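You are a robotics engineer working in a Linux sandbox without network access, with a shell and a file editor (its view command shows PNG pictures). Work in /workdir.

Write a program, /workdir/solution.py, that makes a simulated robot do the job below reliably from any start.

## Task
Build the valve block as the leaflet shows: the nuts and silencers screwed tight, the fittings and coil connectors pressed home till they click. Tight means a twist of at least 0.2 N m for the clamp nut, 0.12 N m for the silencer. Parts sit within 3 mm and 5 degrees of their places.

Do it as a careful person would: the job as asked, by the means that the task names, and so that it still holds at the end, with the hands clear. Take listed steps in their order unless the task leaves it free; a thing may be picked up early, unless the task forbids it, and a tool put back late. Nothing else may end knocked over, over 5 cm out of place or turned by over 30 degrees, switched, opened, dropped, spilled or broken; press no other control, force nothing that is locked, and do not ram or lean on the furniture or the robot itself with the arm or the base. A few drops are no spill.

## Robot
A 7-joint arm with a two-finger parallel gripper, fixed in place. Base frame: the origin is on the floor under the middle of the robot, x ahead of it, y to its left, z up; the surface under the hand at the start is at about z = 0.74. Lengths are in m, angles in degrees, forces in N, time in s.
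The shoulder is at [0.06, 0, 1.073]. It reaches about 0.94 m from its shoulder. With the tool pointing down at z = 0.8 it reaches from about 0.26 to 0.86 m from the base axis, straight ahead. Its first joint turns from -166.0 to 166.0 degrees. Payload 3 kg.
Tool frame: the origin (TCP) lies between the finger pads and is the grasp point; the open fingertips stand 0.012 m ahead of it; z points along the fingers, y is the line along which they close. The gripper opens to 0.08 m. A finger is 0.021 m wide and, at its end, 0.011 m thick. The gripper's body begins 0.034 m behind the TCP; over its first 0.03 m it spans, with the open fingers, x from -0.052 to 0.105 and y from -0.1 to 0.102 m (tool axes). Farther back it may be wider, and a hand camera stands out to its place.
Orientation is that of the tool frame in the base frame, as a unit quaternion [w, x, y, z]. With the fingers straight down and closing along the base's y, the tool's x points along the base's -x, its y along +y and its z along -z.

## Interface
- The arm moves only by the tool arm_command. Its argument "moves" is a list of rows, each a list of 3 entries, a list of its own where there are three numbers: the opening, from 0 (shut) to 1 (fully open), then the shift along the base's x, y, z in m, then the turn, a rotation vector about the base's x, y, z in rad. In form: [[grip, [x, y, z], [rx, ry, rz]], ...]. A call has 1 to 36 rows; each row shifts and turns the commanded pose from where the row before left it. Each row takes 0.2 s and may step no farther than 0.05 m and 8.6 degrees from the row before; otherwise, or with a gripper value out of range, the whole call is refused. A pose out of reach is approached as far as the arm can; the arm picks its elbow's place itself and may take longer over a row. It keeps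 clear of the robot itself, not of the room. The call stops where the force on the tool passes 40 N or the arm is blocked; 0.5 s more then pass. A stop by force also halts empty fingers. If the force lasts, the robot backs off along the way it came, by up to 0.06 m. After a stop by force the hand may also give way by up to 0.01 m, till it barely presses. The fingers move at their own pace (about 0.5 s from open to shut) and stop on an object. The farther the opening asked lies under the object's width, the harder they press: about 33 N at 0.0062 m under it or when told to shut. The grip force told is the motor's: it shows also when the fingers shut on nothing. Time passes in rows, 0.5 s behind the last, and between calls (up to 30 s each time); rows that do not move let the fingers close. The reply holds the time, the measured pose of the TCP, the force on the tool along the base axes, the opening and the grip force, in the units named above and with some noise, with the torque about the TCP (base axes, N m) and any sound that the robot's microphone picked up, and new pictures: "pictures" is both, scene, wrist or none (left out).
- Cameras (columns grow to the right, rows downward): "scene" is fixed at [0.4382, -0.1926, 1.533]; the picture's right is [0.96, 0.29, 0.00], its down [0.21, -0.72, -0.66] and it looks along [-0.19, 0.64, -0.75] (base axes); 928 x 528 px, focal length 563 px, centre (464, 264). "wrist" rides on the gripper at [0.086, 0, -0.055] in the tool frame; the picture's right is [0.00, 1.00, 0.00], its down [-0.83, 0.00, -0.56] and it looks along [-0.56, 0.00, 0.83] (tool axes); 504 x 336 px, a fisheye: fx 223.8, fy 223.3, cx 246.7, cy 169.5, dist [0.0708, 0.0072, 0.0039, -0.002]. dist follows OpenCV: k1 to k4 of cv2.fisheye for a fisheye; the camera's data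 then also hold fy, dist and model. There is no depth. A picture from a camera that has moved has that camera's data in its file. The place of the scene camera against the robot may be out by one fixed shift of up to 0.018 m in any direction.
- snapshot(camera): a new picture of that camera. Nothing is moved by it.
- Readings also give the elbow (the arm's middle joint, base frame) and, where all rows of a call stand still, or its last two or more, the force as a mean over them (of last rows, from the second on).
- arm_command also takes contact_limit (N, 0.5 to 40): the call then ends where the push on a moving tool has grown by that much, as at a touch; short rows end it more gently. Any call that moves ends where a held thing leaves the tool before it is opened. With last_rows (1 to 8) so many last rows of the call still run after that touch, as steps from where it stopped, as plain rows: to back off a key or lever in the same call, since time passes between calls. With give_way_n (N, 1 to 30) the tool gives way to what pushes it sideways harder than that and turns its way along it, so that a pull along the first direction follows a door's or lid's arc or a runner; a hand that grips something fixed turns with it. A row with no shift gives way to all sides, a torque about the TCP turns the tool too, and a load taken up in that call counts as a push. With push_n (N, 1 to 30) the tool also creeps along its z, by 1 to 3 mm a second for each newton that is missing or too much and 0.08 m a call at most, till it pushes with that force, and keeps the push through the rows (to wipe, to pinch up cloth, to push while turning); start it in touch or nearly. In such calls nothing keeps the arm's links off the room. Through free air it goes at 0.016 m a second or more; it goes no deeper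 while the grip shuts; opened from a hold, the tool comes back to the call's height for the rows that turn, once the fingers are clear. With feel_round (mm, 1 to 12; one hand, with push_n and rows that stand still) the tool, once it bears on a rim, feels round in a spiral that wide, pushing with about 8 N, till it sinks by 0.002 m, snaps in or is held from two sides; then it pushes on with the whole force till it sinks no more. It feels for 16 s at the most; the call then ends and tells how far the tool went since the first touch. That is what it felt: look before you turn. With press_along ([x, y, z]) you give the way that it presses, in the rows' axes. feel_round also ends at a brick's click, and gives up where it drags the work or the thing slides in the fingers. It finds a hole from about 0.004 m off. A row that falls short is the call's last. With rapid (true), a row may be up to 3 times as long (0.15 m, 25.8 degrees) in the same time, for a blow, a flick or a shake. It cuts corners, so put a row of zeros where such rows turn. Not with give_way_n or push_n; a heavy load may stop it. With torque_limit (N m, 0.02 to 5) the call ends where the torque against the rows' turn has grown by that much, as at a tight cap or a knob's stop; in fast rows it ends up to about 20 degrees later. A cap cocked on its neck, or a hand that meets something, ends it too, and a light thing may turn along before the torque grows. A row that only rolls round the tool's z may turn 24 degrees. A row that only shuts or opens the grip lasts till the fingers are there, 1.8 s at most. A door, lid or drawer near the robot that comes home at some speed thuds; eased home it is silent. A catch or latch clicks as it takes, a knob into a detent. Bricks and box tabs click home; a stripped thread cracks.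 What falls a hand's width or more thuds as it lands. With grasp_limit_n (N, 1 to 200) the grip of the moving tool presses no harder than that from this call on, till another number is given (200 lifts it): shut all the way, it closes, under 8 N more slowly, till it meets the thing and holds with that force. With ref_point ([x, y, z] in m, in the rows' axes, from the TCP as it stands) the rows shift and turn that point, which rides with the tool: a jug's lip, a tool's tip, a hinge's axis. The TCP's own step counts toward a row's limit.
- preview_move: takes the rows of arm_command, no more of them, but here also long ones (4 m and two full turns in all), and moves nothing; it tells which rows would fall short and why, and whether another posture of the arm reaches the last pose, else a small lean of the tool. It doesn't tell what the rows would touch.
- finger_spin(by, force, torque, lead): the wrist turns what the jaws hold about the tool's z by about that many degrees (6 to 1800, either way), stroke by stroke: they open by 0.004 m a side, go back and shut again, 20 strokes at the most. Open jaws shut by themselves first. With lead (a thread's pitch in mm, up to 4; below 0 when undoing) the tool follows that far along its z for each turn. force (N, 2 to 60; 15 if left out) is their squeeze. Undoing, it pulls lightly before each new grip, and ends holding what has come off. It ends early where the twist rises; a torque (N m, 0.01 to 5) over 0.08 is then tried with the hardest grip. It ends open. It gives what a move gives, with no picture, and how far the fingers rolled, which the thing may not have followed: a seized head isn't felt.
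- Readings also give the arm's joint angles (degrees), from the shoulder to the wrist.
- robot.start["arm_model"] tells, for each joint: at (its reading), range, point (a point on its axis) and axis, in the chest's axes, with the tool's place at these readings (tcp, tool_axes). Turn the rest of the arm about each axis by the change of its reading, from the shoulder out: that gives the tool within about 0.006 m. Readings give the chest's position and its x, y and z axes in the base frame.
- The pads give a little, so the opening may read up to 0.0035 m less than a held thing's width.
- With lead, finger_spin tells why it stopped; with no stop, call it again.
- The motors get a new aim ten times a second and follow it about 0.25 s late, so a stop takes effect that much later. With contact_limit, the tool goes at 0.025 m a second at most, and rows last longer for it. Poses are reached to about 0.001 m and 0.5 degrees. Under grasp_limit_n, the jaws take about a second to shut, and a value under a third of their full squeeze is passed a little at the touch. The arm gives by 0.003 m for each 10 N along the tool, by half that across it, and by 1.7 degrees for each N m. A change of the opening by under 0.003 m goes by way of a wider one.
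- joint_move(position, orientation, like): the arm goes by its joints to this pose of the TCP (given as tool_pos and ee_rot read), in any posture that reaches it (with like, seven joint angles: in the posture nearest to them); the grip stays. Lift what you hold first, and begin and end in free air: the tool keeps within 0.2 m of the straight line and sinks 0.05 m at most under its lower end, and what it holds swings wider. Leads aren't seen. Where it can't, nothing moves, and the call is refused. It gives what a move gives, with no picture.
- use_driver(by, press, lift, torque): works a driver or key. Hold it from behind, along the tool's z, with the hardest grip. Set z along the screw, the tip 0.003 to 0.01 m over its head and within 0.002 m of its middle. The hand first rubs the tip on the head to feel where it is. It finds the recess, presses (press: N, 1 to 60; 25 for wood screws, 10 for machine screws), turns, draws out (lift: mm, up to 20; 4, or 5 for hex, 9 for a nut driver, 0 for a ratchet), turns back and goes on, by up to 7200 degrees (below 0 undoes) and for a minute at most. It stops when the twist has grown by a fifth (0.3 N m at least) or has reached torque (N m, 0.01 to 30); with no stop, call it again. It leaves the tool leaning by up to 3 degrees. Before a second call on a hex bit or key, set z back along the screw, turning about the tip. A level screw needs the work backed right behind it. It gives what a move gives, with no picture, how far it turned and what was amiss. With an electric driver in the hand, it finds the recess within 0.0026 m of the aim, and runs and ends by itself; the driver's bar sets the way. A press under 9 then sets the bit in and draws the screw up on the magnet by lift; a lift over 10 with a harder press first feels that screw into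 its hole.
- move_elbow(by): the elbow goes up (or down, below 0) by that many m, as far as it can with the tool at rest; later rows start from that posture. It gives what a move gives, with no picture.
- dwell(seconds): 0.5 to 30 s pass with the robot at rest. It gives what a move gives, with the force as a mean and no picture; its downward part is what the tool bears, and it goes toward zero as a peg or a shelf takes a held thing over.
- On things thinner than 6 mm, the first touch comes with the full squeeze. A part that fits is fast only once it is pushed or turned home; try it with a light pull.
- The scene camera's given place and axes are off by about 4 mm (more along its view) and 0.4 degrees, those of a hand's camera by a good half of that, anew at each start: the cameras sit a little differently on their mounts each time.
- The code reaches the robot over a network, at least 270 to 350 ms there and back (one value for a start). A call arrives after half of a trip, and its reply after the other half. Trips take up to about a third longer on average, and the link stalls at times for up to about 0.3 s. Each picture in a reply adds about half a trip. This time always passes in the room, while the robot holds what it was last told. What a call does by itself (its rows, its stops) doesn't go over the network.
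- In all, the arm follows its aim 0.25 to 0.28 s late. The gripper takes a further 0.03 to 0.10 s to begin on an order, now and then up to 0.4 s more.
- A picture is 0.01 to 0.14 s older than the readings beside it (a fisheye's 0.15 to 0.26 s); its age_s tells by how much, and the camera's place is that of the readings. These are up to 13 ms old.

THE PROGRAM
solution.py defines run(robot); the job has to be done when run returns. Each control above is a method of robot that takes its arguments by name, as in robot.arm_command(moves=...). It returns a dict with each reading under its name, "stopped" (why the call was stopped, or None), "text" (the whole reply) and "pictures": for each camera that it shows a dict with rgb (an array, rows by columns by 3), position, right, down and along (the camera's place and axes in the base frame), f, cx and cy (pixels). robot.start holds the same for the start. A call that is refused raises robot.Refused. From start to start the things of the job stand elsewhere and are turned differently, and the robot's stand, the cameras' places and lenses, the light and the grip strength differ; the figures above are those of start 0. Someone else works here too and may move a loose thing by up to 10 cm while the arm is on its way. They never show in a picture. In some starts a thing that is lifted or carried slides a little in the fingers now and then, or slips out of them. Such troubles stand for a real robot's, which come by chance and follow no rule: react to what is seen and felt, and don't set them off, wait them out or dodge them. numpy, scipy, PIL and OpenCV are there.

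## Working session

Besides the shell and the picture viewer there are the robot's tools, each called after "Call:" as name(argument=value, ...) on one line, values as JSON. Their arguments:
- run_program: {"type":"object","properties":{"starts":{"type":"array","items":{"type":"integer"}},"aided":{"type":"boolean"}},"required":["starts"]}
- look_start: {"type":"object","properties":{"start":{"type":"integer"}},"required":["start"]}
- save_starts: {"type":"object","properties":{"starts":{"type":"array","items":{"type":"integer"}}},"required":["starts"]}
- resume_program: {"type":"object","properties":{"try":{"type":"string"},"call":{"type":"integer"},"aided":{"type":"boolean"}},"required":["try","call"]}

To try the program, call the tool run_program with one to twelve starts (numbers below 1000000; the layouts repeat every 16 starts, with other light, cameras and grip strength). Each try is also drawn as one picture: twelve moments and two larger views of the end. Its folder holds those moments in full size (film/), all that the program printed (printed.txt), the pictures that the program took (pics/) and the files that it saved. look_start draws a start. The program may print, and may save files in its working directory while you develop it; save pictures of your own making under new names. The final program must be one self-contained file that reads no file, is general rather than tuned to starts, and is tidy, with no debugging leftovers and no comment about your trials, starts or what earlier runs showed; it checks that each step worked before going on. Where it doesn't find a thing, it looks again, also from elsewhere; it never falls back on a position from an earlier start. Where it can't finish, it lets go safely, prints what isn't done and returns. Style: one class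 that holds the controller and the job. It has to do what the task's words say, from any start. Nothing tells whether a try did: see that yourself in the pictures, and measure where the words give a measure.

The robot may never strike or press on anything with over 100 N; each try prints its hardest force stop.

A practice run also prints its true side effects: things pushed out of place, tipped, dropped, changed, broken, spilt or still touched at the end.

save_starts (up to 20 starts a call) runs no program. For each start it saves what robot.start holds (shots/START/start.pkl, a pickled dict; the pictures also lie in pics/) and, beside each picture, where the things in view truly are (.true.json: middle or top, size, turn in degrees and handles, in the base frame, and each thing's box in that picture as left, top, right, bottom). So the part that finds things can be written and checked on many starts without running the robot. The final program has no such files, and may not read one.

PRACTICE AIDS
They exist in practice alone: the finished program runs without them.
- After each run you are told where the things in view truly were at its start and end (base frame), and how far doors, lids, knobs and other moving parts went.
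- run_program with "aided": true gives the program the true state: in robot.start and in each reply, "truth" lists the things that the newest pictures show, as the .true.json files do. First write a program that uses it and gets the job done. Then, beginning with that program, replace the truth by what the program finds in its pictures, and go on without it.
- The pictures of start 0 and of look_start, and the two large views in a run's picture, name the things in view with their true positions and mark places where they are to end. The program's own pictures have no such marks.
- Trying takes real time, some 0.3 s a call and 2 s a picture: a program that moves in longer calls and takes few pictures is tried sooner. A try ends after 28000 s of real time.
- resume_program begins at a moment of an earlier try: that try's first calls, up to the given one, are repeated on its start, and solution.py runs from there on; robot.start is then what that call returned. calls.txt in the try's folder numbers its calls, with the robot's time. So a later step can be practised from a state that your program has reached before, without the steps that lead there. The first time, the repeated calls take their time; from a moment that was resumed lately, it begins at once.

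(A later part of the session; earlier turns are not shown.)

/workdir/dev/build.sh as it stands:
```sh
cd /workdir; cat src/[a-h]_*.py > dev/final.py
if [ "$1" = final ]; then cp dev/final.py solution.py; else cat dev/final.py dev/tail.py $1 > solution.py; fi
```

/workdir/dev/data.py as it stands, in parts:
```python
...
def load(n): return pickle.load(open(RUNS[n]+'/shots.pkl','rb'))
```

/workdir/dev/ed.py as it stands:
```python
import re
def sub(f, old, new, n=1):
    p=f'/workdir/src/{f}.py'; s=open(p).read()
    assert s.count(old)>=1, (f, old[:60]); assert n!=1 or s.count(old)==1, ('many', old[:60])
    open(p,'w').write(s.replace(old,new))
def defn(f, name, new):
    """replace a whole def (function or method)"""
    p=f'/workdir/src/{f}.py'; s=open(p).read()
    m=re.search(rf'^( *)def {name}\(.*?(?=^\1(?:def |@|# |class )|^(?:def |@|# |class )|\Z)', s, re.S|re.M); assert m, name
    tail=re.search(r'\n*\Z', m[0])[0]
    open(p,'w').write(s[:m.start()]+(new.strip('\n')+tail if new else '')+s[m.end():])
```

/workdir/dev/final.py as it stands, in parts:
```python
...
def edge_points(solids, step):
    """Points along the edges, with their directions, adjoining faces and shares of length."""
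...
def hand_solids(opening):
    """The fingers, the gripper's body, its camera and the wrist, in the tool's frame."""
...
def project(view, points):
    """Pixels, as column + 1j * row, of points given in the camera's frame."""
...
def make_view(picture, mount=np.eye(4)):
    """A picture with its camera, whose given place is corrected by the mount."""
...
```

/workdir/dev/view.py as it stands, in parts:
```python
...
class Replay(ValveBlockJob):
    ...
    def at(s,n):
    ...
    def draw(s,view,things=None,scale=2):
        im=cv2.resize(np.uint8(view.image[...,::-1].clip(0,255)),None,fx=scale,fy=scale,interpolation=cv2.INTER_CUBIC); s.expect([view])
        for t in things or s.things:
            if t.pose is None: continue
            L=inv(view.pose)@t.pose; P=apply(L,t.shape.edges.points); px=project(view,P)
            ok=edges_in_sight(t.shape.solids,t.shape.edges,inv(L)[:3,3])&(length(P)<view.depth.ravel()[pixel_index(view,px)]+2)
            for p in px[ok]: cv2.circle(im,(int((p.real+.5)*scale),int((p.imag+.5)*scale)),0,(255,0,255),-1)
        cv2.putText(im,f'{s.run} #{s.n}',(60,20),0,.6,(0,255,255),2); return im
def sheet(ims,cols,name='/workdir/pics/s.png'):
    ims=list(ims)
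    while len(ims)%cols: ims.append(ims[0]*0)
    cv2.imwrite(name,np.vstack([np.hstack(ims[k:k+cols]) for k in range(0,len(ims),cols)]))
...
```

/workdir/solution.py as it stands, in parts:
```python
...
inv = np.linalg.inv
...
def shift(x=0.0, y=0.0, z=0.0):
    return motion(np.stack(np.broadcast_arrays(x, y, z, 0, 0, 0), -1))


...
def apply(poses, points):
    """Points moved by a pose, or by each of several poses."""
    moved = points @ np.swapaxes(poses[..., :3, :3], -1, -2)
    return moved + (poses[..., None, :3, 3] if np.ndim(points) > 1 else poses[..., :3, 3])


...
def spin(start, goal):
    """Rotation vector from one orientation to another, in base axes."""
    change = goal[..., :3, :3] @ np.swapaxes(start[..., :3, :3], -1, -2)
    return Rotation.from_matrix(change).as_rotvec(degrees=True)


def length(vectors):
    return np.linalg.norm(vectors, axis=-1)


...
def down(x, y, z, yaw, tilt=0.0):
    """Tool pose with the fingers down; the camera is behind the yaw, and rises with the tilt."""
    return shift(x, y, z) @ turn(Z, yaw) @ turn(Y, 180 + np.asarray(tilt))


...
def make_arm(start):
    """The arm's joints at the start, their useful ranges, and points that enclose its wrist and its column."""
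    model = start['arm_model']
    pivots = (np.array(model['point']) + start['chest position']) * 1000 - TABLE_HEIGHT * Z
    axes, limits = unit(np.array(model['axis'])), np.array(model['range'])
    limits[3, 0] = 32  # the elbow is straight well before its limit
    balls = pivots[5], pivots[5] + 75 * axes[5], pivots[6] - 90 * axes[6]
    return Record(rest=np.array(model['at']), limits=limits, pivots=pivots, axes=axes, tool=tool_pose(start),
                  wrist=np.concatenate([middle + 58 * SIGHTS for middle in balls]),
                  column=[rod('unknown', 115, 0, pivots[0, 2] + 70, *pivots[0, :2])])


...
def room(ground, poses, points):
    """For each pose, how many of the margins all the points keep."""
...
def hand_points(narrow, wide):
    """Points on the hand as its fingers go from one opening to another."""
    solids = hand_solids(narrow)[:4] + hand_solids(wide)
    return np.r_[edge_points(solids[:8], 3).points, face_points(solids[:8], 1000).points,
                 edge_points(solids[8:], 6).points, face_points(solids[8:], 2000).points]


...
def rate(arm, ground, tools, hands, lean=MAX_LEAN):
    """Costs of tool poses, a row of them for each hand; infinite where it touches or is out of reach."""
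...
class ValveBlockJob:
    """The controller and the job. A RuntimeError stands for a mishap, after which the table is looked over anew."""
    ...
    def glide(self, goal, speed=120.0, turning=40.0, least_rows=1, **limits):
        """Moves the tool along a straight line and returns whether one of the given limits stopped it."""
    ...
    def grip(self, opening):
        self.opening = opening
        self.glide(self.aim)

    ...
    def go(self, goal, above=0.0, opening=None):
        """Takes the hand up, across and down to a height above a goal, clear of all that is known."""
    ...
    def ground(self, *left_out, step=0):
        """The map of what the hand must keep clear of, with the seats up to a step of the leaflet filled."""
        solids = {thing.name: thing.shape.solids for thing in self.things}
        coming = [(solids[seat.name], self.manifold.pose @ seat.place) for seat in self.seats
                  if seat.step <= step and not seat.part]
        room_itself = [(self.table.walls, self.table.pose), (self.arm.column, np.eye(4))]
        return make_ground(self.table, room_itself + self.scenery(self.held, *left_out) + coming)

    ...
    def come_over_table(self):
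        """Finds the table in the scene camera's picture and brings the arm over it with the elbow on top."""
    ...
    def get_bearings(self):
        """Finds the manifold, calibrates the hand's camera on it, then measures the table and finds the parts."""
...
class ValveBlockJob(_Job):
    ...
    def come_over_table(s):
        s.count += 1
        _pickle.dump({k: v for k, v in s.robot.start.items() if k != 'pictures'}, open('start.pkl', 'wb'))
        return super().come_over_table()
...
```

View /workdir/pics/s.png

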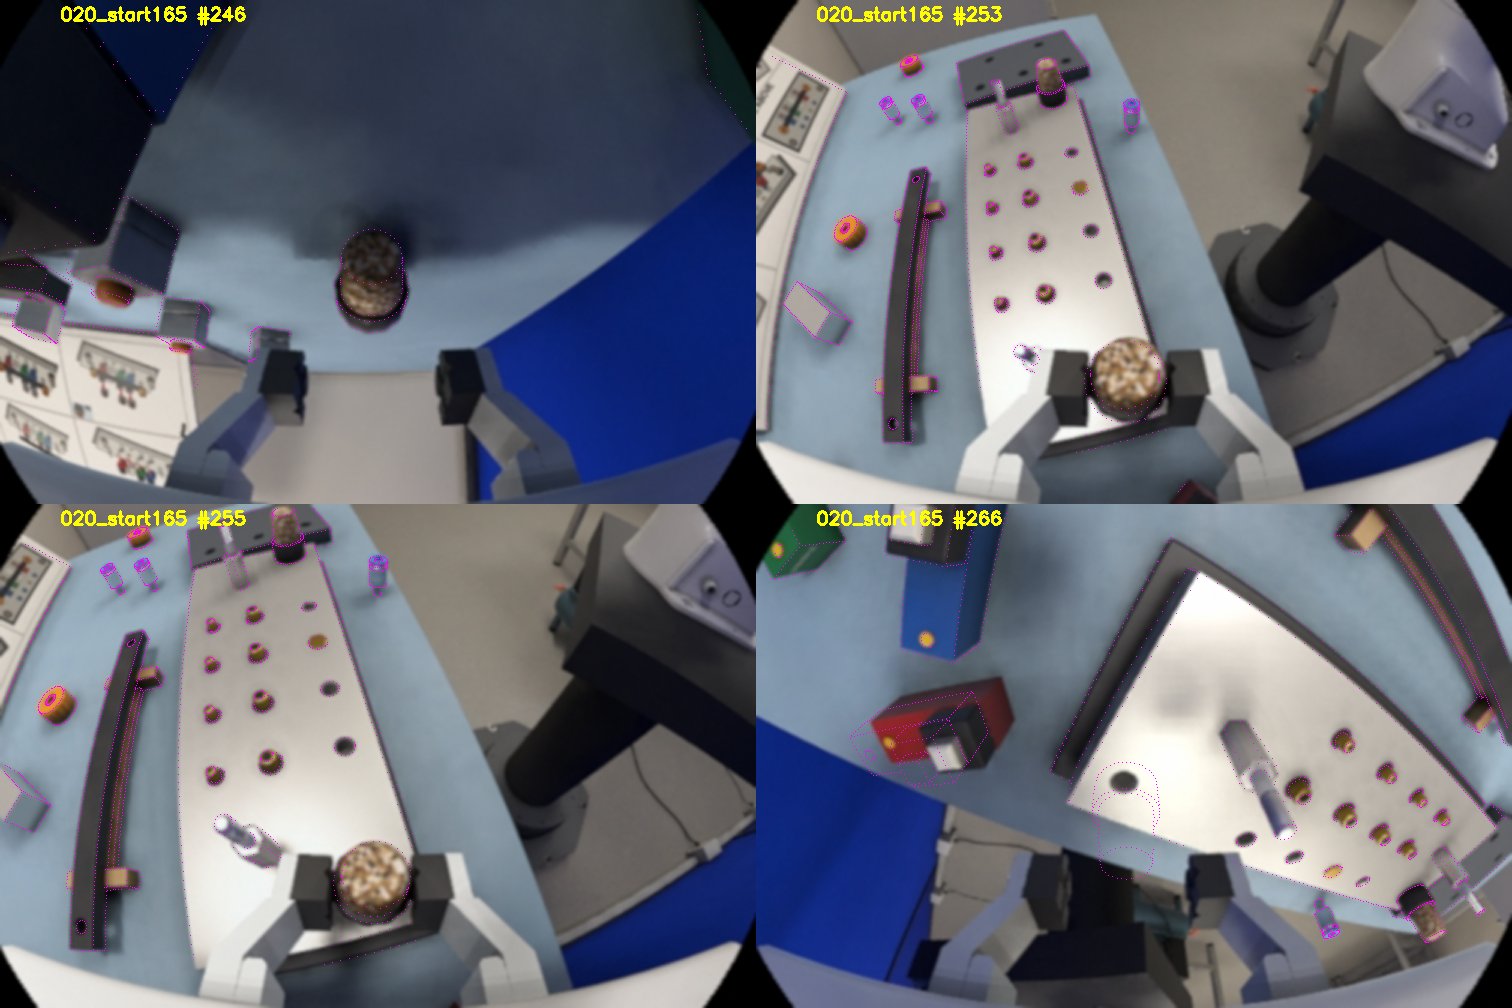

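```bash
cd /workdir; python3 - <<'E'
import cv2,numpy as np,glob
R='runs/020_start172/film/'
a,b,c,d=(cv2.imread(R+n) for n in ('09_565s.png','03_109s.png','04_161s.png','05_202s.png'))
f=lambda im,x,y: cv2.resize(im[y:y+160,x:x+190],None,fx=3.5,fy=3.5,interpolation=cv2.INTER_CUBIC)
cv2.imwrite('pics/s.png',np.vstack([np.hstack([f(a,180,20),f(b,310,0)]),np.hstack([f(c,170,70),f(d,200,130)])]))
E
```

```text
(no output)
```

View /workdir/pics/s.png

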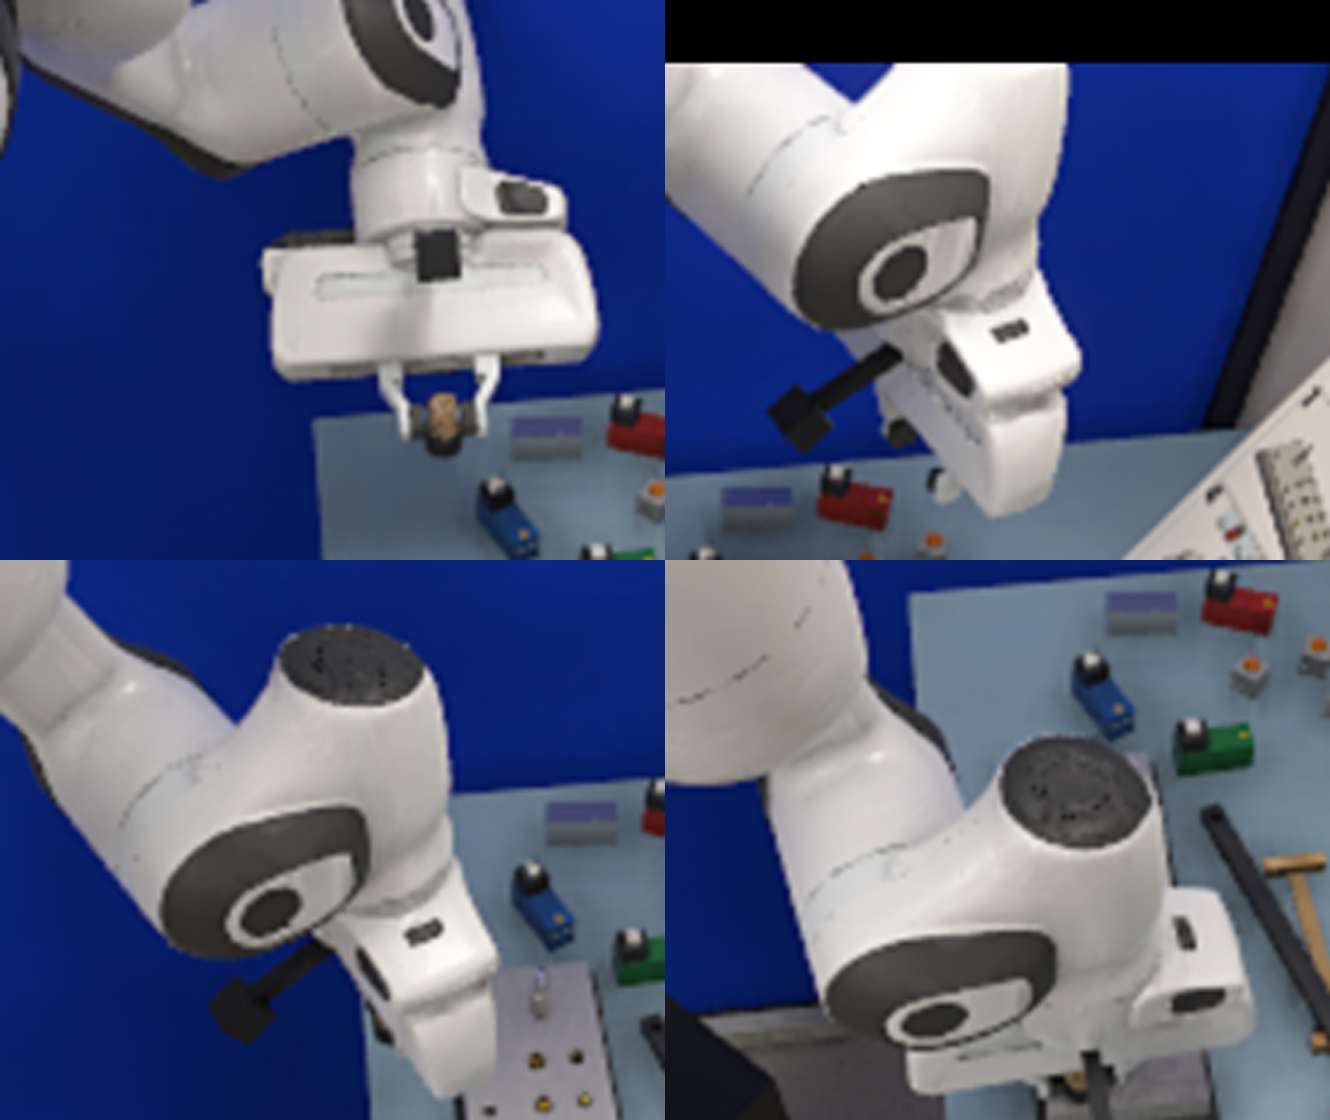

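```bash
cd /workdir/dev; python3 - <<'E'
from view import *
j=Replay('020_start174'); ims=[j.draw(j.at(n),scale=1.5) for n in (303,306)]
j=Replay('020_start173'); ims+=[j.draw(j.at(n),scale=1.5) for n in (558,max(k for k in j.looks if k<306))]
sheet(ims,2)
E
```

```text
(no output)
```

View /workdir/pics/s.png

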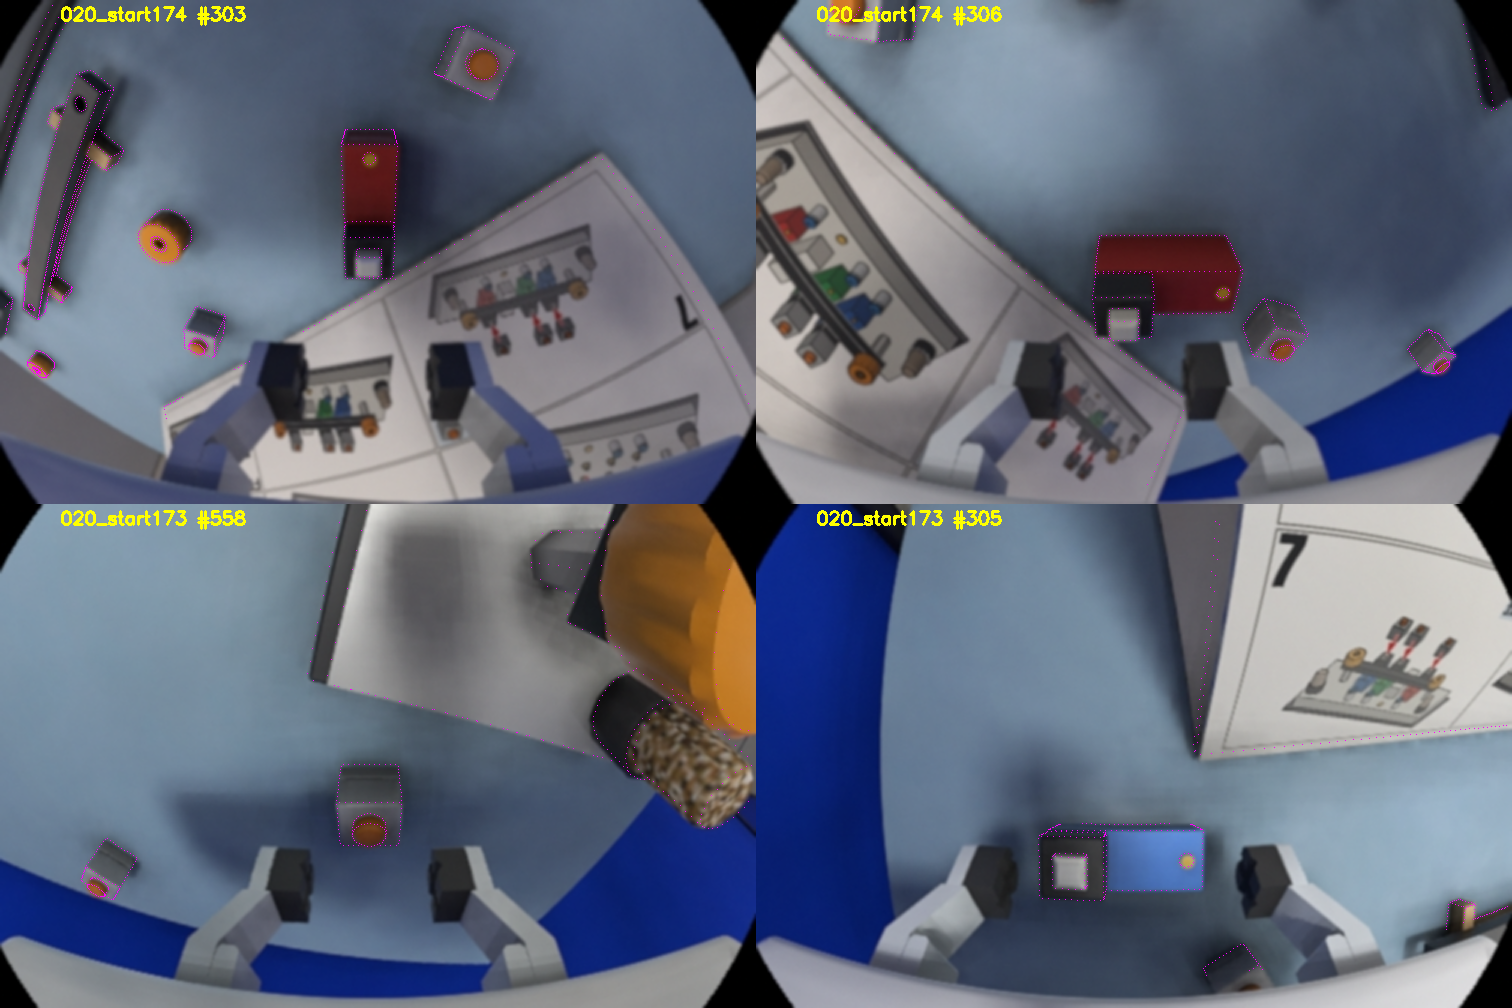

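```bash
cd /workdir/dev; python3 - <<'E'
from ed import *
sub('f_arm',"balls = pivots[5], pivots[5] + 75 * axes[5], pivots[6] - 90 * axes[6]","balls = pivots[5], pivots[5] + 75 * axes[5], pivots[6] - 90 * axes[6], pivots[6] - 150 * axes[6]")
E
cat > probe1.py <<'E'

def run(robot):
    global _job
    j = _job = ValveBlockJob(robot)
    j.come_over_table(); j.get_bearings()
    rays = [(0, 0, s * y, -66) for s in (1, -1) for y in (96, 103, 109, 115)]
    rays += [(0, x, y, -66) for y in (-92, -62, 62, 92) for x in (22, 30, 38, -22, -30, -38, -48, -57)]
    rays += [(0, 86, y, -66) for y in (0, 16, 22, 28, 36, -16, -22, -28, -36)] + [(0, x, 0, -66) for x in (62, 70, 78, 98, 106, 112)]
    rays += [(0, 58, y, -66) for y in (18, -18, 30, -30, 45, -45)]
    rays += [(50, -26, y, z) for y in (-95, -70, -45, -22, 0, 22, 45, 70, 95) for z in (-50, -75, -100)]
    rays += [(50, -10, y, -135) for y in (-80, 80, -60, 60)]
    keys = {(0.265, 0.357): 0, (0.336, 0.357): 1, (0.265, 0.498): 2, (0.336, 0.428): 3, (0.407, 0.427): 4, (0.265, 0.428): 5}
    share = min(keys.items(), key=lambda kv: length(np.array(kv[0]) * 1000 - j.manifold.pose[:2, 3]))[1]
    j.grip(0); j.opening = 0
    M = j.manifold.pose; top = apply(M, np.array([96, 10, 80.2]))
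    full = j.manifold.shape.solids
    for lean, *p in rays[share::6]:
        p = np.array(p, float)
        j.manifold.shape.solids = full[:-2]; g = j.ground(); j.manifold.shape.solids = full
        tools = down(*top, np.arange(0, 360, 10), lean) @ shift(*-p)
        c = rate(j.arm, g, tools[None], [hand_points(0, 0)])[0] + 0.3 * length(spin(j.aim, tools)) / 30
        c += 3 * (5 - room(g, tools, hand_points(0, 0)))
        if c.min() == np.inf: print('skip', lean, p); continue
        T = tools[c.argmin()]
        try:
            j.go(shift(z=52 if lean else 42) @ T)
            hit = j.glide(T, 15, contact_limit=2.5)
            print('ray', lean, p[:3], 'HIT' if hit else 'free', apply(inv(j.tool), top).round(1), 'room', room(g, T[None], hand_points(0, 0))[0])
            j.glide(shift(z=55) @ T, 80)
        except RuntimeError as e: print('mishap', lean, p, e)
    if share < 2:
        C = robot.start['pictures']['scene']; eye = np.array(C['position']) * 1000 - 740 * Z
        spot = eye + 430 * np.array(C['along']) + 60 * np.array(C['right'])
        for k, (yaw, lean) in enumerate([(20, 0), (65, 0), (110, 0), (200, 0), (290, 0), (290, -40), (20, -40)][share::2]):
            try:
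                j.go(down(spot[0], spot[1], 300, yaw, lean)); pic = robot.snapshot(camera='scene')['pictures']['scene']
                _pickle.dump((pic, j.tool, j.joints), open(f'hand{k}.pkl', 'wb'))
            except RuntimeError as e: print('mishap', e)
E
sh build.sh dev/probe1.py; tail -5 ../solution.py; grep -a -h 'manifold \[-\?0' ../runs/020*/log.txt | grep -a '780\]' | awk '{print $(NF-2),$(NF-1)}' | sort | uniq -c
```

```text
        for k, (yaw, lean) in enumerate([(20, 0), (65, 0), (110, 0), (200, 0), (290, 0), (290, -40), (20, -40)][share::2]):
            try:
                j.go(down(spot[0], spot[1], 300, yaw, lean)); pic = robot.snapshot(camera='scene')['pictures']['scene']
                _pickle.dump((pic, j.tool, j.joints), open(f'hand{k}.pkl', 'wb'))
            except RuntimeError as e: print('mishap', e)
      1 [265 357
      2 [265 427
      7 [265 428
      1 [265 498
     10 [266 357
      2 [266 428
      2 [266 497
     10 [335 427
      1 [336 356
      1 [336 357
      1 [336 428
      1 [370 391
      9 [370 392
      1 [371 392
      1 [407 427
      1 [407 428
```

Call:
run_program(starts=[160,164,173,165,170,172], aided=true)

```text
start 160: the program ran to its end; ended at 222 s after 86 calls; force stops 0; side effects: none; picture: runs/021_start160/film.png
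truly, at the start (base frame, m): solenoid valve middle [0.059, 0.563, 0.763], turned -137.0 degrees; solenoid valve middle [0.289, 0.651, 0.763], turned -25.0 degrees; blanking block middle [0.134, 0.532, 0.753], turned 48.0 degrees; solenoid valve middle [0.296, 0.755, 0.763], turned 102.0 degrees; clamp bar middle [0.375, 0.438, 0.757], turned -45.0 degrees; clamp nut middle [0.355, 0.595, 0.748], turned -14.0 degrees; clamp nut middle [0.551, 0.291, 0.748], turned 16.0 degrees; silencer middle [0.341, 0.41, 0.763], turned 138.0 degrees; silencer middle [0.396, 0.112, 0.763], turned -16.0 degrees; push-in fitting middle [0.37, 0.375, 0.756], turned 2.0 degrees; push-in fitting middle [0.45, 0.483, 0.756], turned 162.0 degrees; push-in fitting middle [0.652, 0.311, 0.756], turned -89.0 degrees; coil connector middle [0.168, 0.602, 0.753], turned 86.0 degrees; coil connector middle [0.403, 0.525, 0.753], turned 136.0 degrees; coil connector middle [0.095, 0.642, 0.753], turned -123.0 degrees; valve manifold middle [0.265, 0.357, 0.78], turned -45.0 degrees
truly, at the end (base frame, m): solenoid valve middle [0.289, 0.651, 0.763], turned -25.0 degrees; solenoid valve middle [0.296, 0.755, 0.763], turned 102.0 degrees; clamp bar middle [0.375, 0.438, 0.757], turned -45.0 degrees; clamp nut middle [0.355, 0.595, 0.748], turned -14.0 degrees; clamp nut middle [0.551, 0.291, 0.748], turned 16.0 degrees; silencer middle [0.341, 0.41, 0.763], turned 138.0 degrees; silencer middle [0.396, 0.112, 0.763], turned -16.0 degrees; push-in fitting middle [0.37, 0.375, 0.756], turned 2.0 degrees; push-in fitting middle [0.45, 0.483, 0.756], turned 162.0 degrees; push-in fitting middle [0.652, 0.311, 0.756], turned -89.0 degrees; coil connector middle [0.403, 0.525, 0.753], turned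 136.0 degrees; parts holder middle [0.456, 0.202, 0.748], turned -45.0 degrees
ray 0 [  0.  96. -66.] HIT [ -0.   97.1 -33.1] room 5
ray 0 [   0. -109.  -66.] free [  -0.3 -108.8  -66.1] room 5
ray 0 [-30. -92. -66.] HIT [-30.4 -91.5 -33. ] room 4
ray 0 [ 38. -62. -66.] HIT [ 38.1 -62.6 -44.5] room 2
skip 0 [ 22.  62. -66.]
ray 0 [-48.  62. -66.] HIT [-47.9  62.4 -47. ] room 4
ray 0 [-30.  92. -66.] HIT [-29.8  92.  -33.1] room 5
ray 0 [ 86.  22. -66.] free [ 86.3  21.5 -65.9] room 4
ray 0 [ 86. -36. -66.] free [ 85.7 -36.  -66.2] room 5
ray 0 [112.   0. -66.] free [112.3   0.4 -65.5] room 5
ray 0 [ 58. -45. -66.] free [ 58.4 -44.1 -66.1] room 3
ray 50 [ -26.  -70. -100.] HIT [-51.4 -70.8 -79.1] room 3
skip 50 [ -26.  -22. -100.]
skip 50 [ -26.   22. -100.]
ray 50 [ -26.   70. -100.] HIT [-56.4  70.  -75. ] room 4
skip 50 [ -10.  -60. -135.]

start 164: the program ran to its end; ended at 200 s after 77 calls; force stops 0; side effects: none; picture: runs/021_start164/film.png
truly, at the start (base frame, m): solenoid valve middle [0.357, 0.735, 0.763], turned -65.0 degrees; solenoid valve middle [0.202, 0.55, 0.763], turned 106.0 degrees; blanking block middle [0.227, 0.63, 0.753], turned 0.0 degrees; solenoid valve middle [0.311, 0.668, 0.763], turned 23.0 degrees; clamp bar middle [0.4, 0.469, 0.756], turned 123.0 degrees; clamp nut middle [0.544, 0.327, 0.748], turned -36.0 degrees; clamp nut middle [0.617, 0.329, 0.748], turned -145.0 degrees; silencer middle [0.589, 0.289, 0.763], turned 139.0 degrees; silencer middle [0.683, 0.327, 0.763], turned 68.0 degrees; push-in fitting middle [0.55, 0.447, 0.756], turned -148.0 degrees; push-in fitting middle [0.636, 0.23, 0.756], turned 157.0 degrees; push-in fitting middle [0.481, 0.334, 0.756], turned 131.0 degrees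; coil connector middle [0.419, 0.552, 0.753], turned -56.0 degrees; coil connector middle [0.155, 0.479, 0.753], turned 39.0 degrees; coil connector middle [0.484, 0.514, 0.753], turned -178.0 degrees; valve manifold middle [0.336, 0.357, 0.78], turned -45.0 degrees
truly, at the end (base frame, m): solenoid valve middle [0.357, 0.735, 0.763], turned -65.0 degrees; solenoid valve middle [0.202, 0.55, 0.763], turned 106.0 degrees; blanking block middle [0.227, 0.63, 0.753], turned 0.0 degrees; solenoid valve middle [0.311, 0.668, 0.763], turned 23.0 degrees; clamp nut middle [0.617, 0.329, 0.748], turned -145.0 degrees; silencer middle [0.589, 0.289, 0.763], turned 139.0 degrees; silencer middle [0.683, 0.327, 0.763], turned 68.0 degrees
ray 0 [  0. 103. -66.] HIT [-1.000e-01  1.025e+02 -3.330e+01] room 5
ray 0 [   0. -115.  -66.] free [  -0.4 -116.1  -66.3] room 5
ray 0 [-38. -92. -66.] free [-37.6 -91.5 -66.8] room 4
skip 0 [-22. -62. -66.]
skip 0 [ 30.  62. -66.]
ray 0 [-57.  62. -66.] free [-57.2  62.3 -66.3] room 3
ray 0 [-38.  92. -66.] HIT [-37.9  92.4 -54.5] room 4
ray 0 [ 86.  28. -66.] free [ 86.   27.5 -66.5] room 4
skip 0 [ 62.   0. -66.]
skip 0 [ 58.  18. -66.]
ray 50 [-26. -95. -50.] HIT [-33.2 -95.4 -43.4] room 5
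ray 50 [-26. -45. -50.] HIT [-34.3 -45.1 -42.4] room 5
ray 50 [-26.   0. -50.] HIT [-34.3   0.3 -43.1] room 5
ray 50 [-26.  45. -50.] HIT [-39.1  44.  -38.7] room 5
ray 50 [-26.  95. -50.] HIT [-33.1  95.  -44.6] room 5
skip 50 [ -10.   60. -135.]
mishap a goal is out of reach

start 173: the program ran to its end; ended at 205 s after 86 calls; force stops 0; side effects: none; picture: runs/021_start173/film.png
truly, at the start (base frame, m): solenoid valve middle [0.282, 0.838, 0.763], turned 39.0 degrees; solenoid valve middle [0.033, 0.685, 0.763], turned -178.0 degrees; blanking block middle [0.131, 0.724, 0.753], turned 9.0 degrees; solenoid valve middle [0.296, 0.714, 0.763], turned -72.0 degrees; clamp bar middle [0.399, 0.595, 0.757], turned -50.0 degrees; clamp nut middle [0.267, 0.642, 0.748], turned -41.0 degrees; clamp nut middle [0.54, 0.511, 0.748], turned -142.0 degrees; silencer middle [0.605, 0.456, 0.763], turned 40.0 degrees; silencer middle [0.43, 0.47, 0.763], turned -15.0 degrees; push-in fitting middle [0.324, 0.573, 0.756], turned -26.0 degrees; push-in fitting middle [0.309, 0.335, 0.756], turned -13.0 degrees; push-in fitting middle [0.428, 0.241, 0.756], turned -59.0 degrees; coil connector middle [0.18, 0.809, 0.753], turned 104.0 degrees; coil connector middle [0.152, 0.651, 0.753], turned -30.0 degrees; coil connector middle [0.267, 0.761, 0.753], turned 70.0 degrees; parts holder middle [0.456, 0.343, 0.748], turned -45.0 degrees
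truly, at the end (base frame, m): solenoid valve middle [0.282, 0.838, 0.763], turned 39.0 degrees; solenoid valve middle [0.033, 0.685, 0.763], turned -178.0 degrees; blanking block middle [0.131, 0.724, 0.753], turned 9.0 degrees; solenoid valve middle [0.296, 0.714, 0.763], turned -72.0 degrees; clamp bar middle [0.399, 0.595, 0.757], turned -50.0 degrees; clamp nut middle [0.267, 0.642, 0.748], turned -41.0 degrees; push-in fitting middle [0.324, 0.573, 0.756], turned -26.0 degrees; push-in fitting middle [0.309, 0.335, 0.756], turned -13.0 degrees; push-in fitting middle [0.428, 0.241, 0.756], turned -59.0 degrees; coil connector middle [0.18, 0.809, 0.753], turned 104.0 degrees; coil connector middle [0.152, 0.651, 0.753], turned -30.0 degrees; coil connector middle [0.267, 0.761, 0.753], turned 70.0 degrees; parts holder middle [0.456, 0.343, 0.748], turned -45.0 degrees; valve manifold middle [0.265, 0.499, 0.78], turned -45.0 degrees; wooden rest middle [0.399, 0.595, 0.746], turned -50.0 degrees; leaflet middle [0.547, 0.756, 0.873], turned -45.0 degrees
ray 0 [  0. 109. -66.] HIT [-1.000e-01  1.091e+02 -5.750e+01] room 5
ray 0 [ 22. -92. -66.] HIT [ 22.2 -91.9 -33.1] room 5
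ray 0 [-48. -92. -66.] free [-48.  -91.8 -66.4] room 5
skip 0 [-30. -62. -66.]
ray 0 [ 38.  62. -66.] HIT [ 38.5  62.8 -37.6] room 2
ray 0 [ 22.  92. -66.] HIT [ 22.1  92.7 -33.5] room 5
ray 0 [-48.  92. -66.] free [-47.8  93.  -65.1] room 5
ray 0 [ 86.  36. -66.] free [ 86.5  36.3 -66.6] room 5
ray 0 [ 70.   0. -66.] free [ 70.2  -0.  -65.9] room 3
ray 0 [ 58. -18. -66.] free [ 58.6 -18.7 -66.2] room 1
ray 50 [-26. -95. -75.] HIT [-33.7 -94.7 -67.3] room 5
ray 50 [-26. -45. -75.] HIT [-46.4 -44.2 -57.4] room 5
ray 50 [-26.   0. -75.] HIT [-53.9   0.6 -51.7] room 5
ray 50 [-26.  45. -75.] HIT [-50.7  45.2 -54.2] room 5
ray 50 [-26.  95. -75.] HIT [-39.7  95.  -64.1] room 5

start 165: the program ran to its end; ended at 181 s after 70 calls; force stops 0; side effects: none; picture: runs/021_start165/film.png
truly, at the start (base frame, m): solenoid valve middle [0.195, 0.589, 0.763], turned -37.0 degrees; solenoid valve middle [0.136, 0.654, 0.763], turned 5.0 degrees; blanking block middle [0.464, 0.581, 0.753], turned 95.0 degrees; solenoid valve middle [0.143, 0.536, 0.763], turned -101.0 degrees; clamp bar middle [0.402, 0.517, 0.757], turned -51.0 degrees; clamp nut middle [0.499, 0.513, 0.748], turned -170.0 degrees; clamp nut middle [0.656, 0.311, 0.748], turned 24.0 degrees; silencer middle [0.552, 0.184, 0.752], turned 82.0 degrees; silencer middle [0.64, 0.421, 0.763], turned 72.0 degrees; push-in fitting middle [0.582, 0.39, 0.756], turned 113.0 degrees; push-in fitting middle [0.54, 0.372, 0.756], turned -61.0 degrees; push-in fitting middle [0.337, 0.293, 0.756], turned -57.0 degrees; coil connector middle [0.384, 0.731, 0.753], turned 102.0 degrees; coil connector middle [0.365, 0.666, 0.753], turned 124.0 degrees; coil connector middle [0.283, 0.622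, 0.753], turned -118.0 degrees; valve manifold middle [0.336, 0.428, 0.78], turned -45.0 degrees
truly, at the end (base frame, m): solenoid valve middle [0.195, 0.589, 0.763], turned -37.0 degrees; solenoid valve middle [0.136, 0.654, 0.763], turned 5.0 degrees; solenoid valve middle [0.143, 0.536, 0.763], turned -101.0 degrees; clamp bar middle [0.402, 0.517, 0.757], turned -51.0 degrees; clamp nut middle [0.656, 0.311, 0.748], turned 24.0 degrees; silencer middle [0.552, 0.184, 0.752], turned 82.0 degrees; silencer middle [0.64, 0.421, 0.763], turned 72.0 degrees; push-in fitting middle [0.582, 0.39, 0.756], turned 113.0 degrees; push-in fitting middle [0.337, 0.293, 0.756], turned -57.0 degrees; coil connector middle [0.283, 0.622, 0.753], turned -118.0 degrees; parts holder middle [0.495, 0.267, 0.748], turned -37.0 degrees; valve manifold middle [0.336, 0.428, 0.78], turned -45.0 degrees; wooden rest middle [0.402, 0.517, 0.746], turned -51.0 degrees; leaflet middle [0.663, 0.601, 0.873], turned -48.0 degrees
ray 0 [  0. 115. -66.] free [  0.3 115.2 -65. ] room 5
ray 0 [ 30. -92. -66.] HIT [ 29.6 -91.9 -33.1] room 5
ray 0 [-57. -92. -66.] free [-57.2 -92.2 -65.5] room 4
skip 0 [-38. -62. -66.]
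skip 0 [-22.  62. -66.]
ray 0 [ 30.  92. -66.] HIT [ 29.3  92.  -33.3] room 4
ray 0 [-57.  92. -66.] free [-57.1  92.1 -65. ] room 5
ray 0 [ 86. -16. -66.] free [ 86.3 -16.3 -66.3] room 5
ray 0 [ 78.   0. -66.] HIT [ 77.5  -0.6 -59.2] room 4
ray 0 [ 58.  30. -66.] free [ 57.8  30.1 -65.8] room 2
ray 50 [ -26.  -95. -100.] HIT [-37.1 -94.9 -91.1] room 4
skip 50 [ -26.  -45. -100.]
skip 50 [ -26.    0. -100.]
skip 50 [ -26.   45. -100.]
ray 50 [ -26.   95. -100.] HIT [-41.5  95.  -87.6] room 5

start 170: the program ran to its end; ended at 198 s after 76 calls; force stops 0; side effects: none; picture: runs/021_start170/film.png
truly, at the start (base frame, m): solenoid valve middle [0.386, 0.752, 0.763], turned 30.0 degrees; solenoid valve middle [0.31, 0.668, 0.763], turned -36.0 degrees; blanking block middle [0.461, 0.626, 0.753], turned 94.0 degrees; solenoid valve middle [0.173, 0.566, 0.763], turned 52.0 degrees; clamp bar middle [0.512, 0.479, 0.757], turned -47.0 degrees; clamp nut middle [0.391, 0.608, 0.748], turned 146.0 degrees; clamp nut middle [0.685, 0.362, 0.748], turned 0.0 degrees; silencer middle [0.606, 0.466, 0.763], turned 77.0 degrees; silencer middle [0.724, 0.4, 0.763], turned 101.0 degrees; push-in fitting middle [0.687, 0.453, 0.756], turned 160.0 degrees; push-in fitting middle [0.53, 0.202, 0.756], turned 77.0 degrees; push-in fitting middle [0.558, 0.175, 0.756], turned -8.0 degrees; coil connector middle [0.523, 0.597, 0.753], turned -45.0 degrees; coil connector middle [0.402, 0.673, 0.753], turned 166.0 degrees; coil connector middle [0.281, 0.585, 0.753], turned 147.0 degrees
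truly, at the end (base frame, m): solenoid valve middle [0.386, 0.752, 0.763], turned 30.0 degrees; solenoid valve middle [0.31, 0.668, 0.763], turned -36.0 degrees; blanking block middle [0.461, 0.626, 0.753], turned 94.0 degrees; solenoid valve middle [0.173, 0.566, 0.763], turned 52.0 degrees; clamp bar middle [0.512, 0.479, 0.757], turned -47.0 degrees; clamp nut middle [0.391, 0.608, 0.748], turned 146.0 degrees; clamp nut middle [0.685, 0.362, 0.748], turned 0.0 degrees; silencer middle [0.724, 0.4, 0.763], turned 101.0 degrees; push-in fitting middle [0.687, 0.453, 0.756], turned 160.0 degrees; push-in fitting middle [0.53, 0.202, 0.756], turned 77.0 degrees; push-in fitting middle [0.558, 0.175, 0.756], turned -8.0 degrees; coil connector middle [0.402, 0.673, 0.753], turned 166.0 degrees; coil connector middle [0.281, 0.585, 0.753], turned 147.0 degrees; parts holder middle [0.598, 0.272, 0.748], turned -45.0 degrees; valve manifold middle [0.407, 0.428, 0.78], turned -45.0 degrees; wooden rest middle [0.512, 0.479, 0.746], turned -47.0 degrees
ray 0 [  0. -96. -66.] HIT [ -0.1 -95.3 -33.2] room 4
ray 0 [ 38. -92. -66.] free [ 38.  -91.8 -65.3] room 4
skip 0 [ 22. -62. -66.]
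ray 0 [-48. -62. -66.] HIT [-49.  -62.2 -58.7] room 2
skip 0 [-30.  62. -66.]
ray 0 [ 38.  92. -66.] HIT [ 38.   92.4 -57. ] room 4
ray 0 [ 86.   0. -66.] HIT [ 86.4  -0.  -53.3] room 3
ray 0 [ 86. -22. -66.] free [ 86.  -22.3 -65.6] room 4
ray 0 [ 98.   0. -66.] HIT [ 97.4  -0.7 -48.3] room 5
ray 0 [ 58. -30. -66.] free [ 57.8 -29.7 -65.8] room 2
ray 50 [-26. -70. -50.] HIT [-33.2 -70.3 -43.6] room 5
ray 50 [-26. -22. -50.] HIT [-32.8 -22.  -43.8] room 5
ray 50 [-26.  22. -50.] HIT [-32.8  22.  -44.1] room 5
ray 50 [-26.  70. -50.] HIT [-38.9  70.  -39.1] room 5
skip 50 [ -10.  -80. -135.]

start 172: the program ran to its end; ended at 194 s after 81 calls; force stops 0; side effects: none; picture: runs/021_start172/film.png
truly, at the start (base frame, m): solenoid valve middle [0.139, 0.591, 0.763], turned 68.0 degrees; solenoid valve middle [0.232, 0.604, 0.763], turned 138.0 degrees; blanking block middle [0.107, 0.684, 0.753], turned -50.0 degrees; solenoid valve middle [0.165, 0.736, 0.763], turned 111.0 degrees; clamp bar middle [0.351, 0.507, 0.752], turned 149.0 degrees; clamp nut middle [0.468, 0.423, 0.748], turned -148.0 degrees; clamp nut middle [0.406, 0.165, 0.748], turned -30.0 degrees; silencer middle [0.519, 0.365, 0.763], turned -3.0 degrees; push-in fitting middle [0.608, 0.411, 0.756], turned -77.0 degrees; push-in fitting middle [0.488, 0.49, 0.756], turned -146.0 degrees; push-in fitting middle [0.332, 0.658, 0.756], turned 127.0 degrees; coil connector middle [0.241, 0.732, 0.753], turned -70.0 degrees; coil connector middle [0.281, 0.706, 0.753], turned -160.0 degrees; coil connector middle [0.211, 0.684, 0.753], turned -179.0 degrees; parts holder middle [0.456, 0.272, 0.748], turned -45.0 degrees; valve manifold middle [0.265, 0.428, 0.78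], turned -45.0 degrees
truly, at the end (base frame, m): blanking block middle [0.107, 0.684, 0.753], turned -50.0 degrees; solenoid valve middle [0.165, 0.736, 0.763], turned 111.0 degrees; clamp nut middle [0.468, 0.423, 0.748], turned -148.0 degrees; clamp nut middle [0.406, 0.165, 0.748], turned -30.0 degrees; silencer middle [0.172, 0.389, 0.763], turned -56.0 degrees; silencer middle [0.519, 0.365, 0.763], turned -3.0 degrees; push-in fitting middle [0.608, 0.411, 0.756], turned -77.0 degrees; push-in fitting middle [0.488, 0.49, 0.756], turned -146.0 degrees; parts holder middle [0.456, 0.272, 0.748], turned -45.0 degrees; valve manifold middle [0.265, 0.428, 0.78], turned -45.0 degrees; leaflet middle [0.573, 0.651, 0.873], turned -41.0 degrees
ray 0 [   0. -103.  -66.] HIT [   0.5 -103.5  -56.9] room 5
ray 0 [-22. -92. -66.] HIT [-22.5 -91.6 -33.1] room 3
skip 0 [ 30. -62. -66.]
ray 0 [-57. -62. -66.] free [-56.7 -61.6 -66.4] room 3
ray 0 [-38.  62. -66.] HIT [-38.3  62.  -35.8] room 2
ray 0 [-22.  92. -66.] HIT [-21.9  91.5 -33.1] room 4
ray 0 [ 86.  16. -66.] free [ 86.4  16.5 -66.2] room 5
ray 0 [ 86. -28. -66.] free [ 86.5 -27.9 -66.1] room 5
ray 0 [106.   0. -66.] HIT [105.5   0.7 -59. ] room 5
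ray 0 [ 58.  45. -66.] free [ 57.3  44.6 -65.6] room 4
ray 50 [-26. -70. -75.] HIT [-45.9 -69.3 -58.4] room 5
ray 50 [-26. -22. -75.] HIT [-39.8 -21.2 -63.1] room 5
ray 50 [-26.  22. -75.] HIT [-45.4  22.6 -58.3] room 5
ray 50 [-26.  70. -75.] HIT [-50.1  71.3 -55.8] room 5
skip 50 [ -10.   80. -135.]
```

```bash
cd /workdir; for s in 173 165 172; do grep -a '^ *leaflet' runs/021_start$s/log.txt | head -1;  grep -a '^ *leaflet' runs/020_start$s/log.txt | head -2; done; grep -l -i leaflet shots/*/pics/*.true.json | head -2; python3 - <<'E'
import json,glob
for f in sorted(glob.glob('/workdir/shots/*/pics/*.true.json'))[:40]:
    d=json.load(open(f)); d=d if isinstance(d,list) else d.get('things',d)
    for t in d:
        if 'leaflet' in str(t): print(f[15:],t)
E
cd dev; python3 - <<'E'
import pickle,numpy as np,cv2,sys
from view import *
ims=[]
for s,k in ((160,0),(160,1),(160,2),(160,3),(164,0),(164,1)):
    try: pic,T,q=pickle.load(open(f'../runs/021_start{s}/hand{k}.pkl','rb'))
    except Exception as e: continue
    v=make_view(pic); L=inv(v.pose)@T; c=project(v,apply(L,np.array([[0,0,-110.]])))[0]
    im=cv2.resize(pic['rgb'][...,::-1],None,fx=1.5,fy=1.5)
    for p in project(v,apply(L,edge_points(hand_solids(0),3).points)): cv2.circle(im,(int(p.real*1.5),int(p.imag*1.5)),0,(255,0,255),-1)
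    im=np.pad(im,((300,300),(300,300),(0,0))); x,y=int(c.real*1.5)+300,int(c.imag*1.5)+300
    ims.append(im[y-230:y+230,x-250:x+250])
sheet(ims,3)
E
```

```text
     leaflet [16.4 290.1 1.2] lean 0^ yaw -0.4 [550 760 874]
     leaflet [16.4 290.3 1.2] lean 0^ yaw -0.4 [550 760 874]
    leaflet [14.1 290.4 1.2] lean 0^ yaw -0.3 [550 760 874]
     leaflet [105.8 262.3 1.2] lean 0^ yaw -2.6 [667 603 874]
     leaflet [106.0 261.8 1.2] lean 0^ yaw -2.6 [667 603 874]
    leaflet [104.6 263.3 1.2] lean 0^ yaw -2.2 [667 603 874]
     leaflet [68.3 284.9 1.2] lean 0^ yaw 4.3 [578 654 874]
     leaflet [65.9 284.6 1.2] lean 0^ yaw 4.4 [576 656 874]
    leaflet [66.0 284.5 1.2] lean 0^ yaw 4.4 [576 656 874]
shots/89/pics/000_scene.true.json
shots/89/pics/000_wrist.true.json
```

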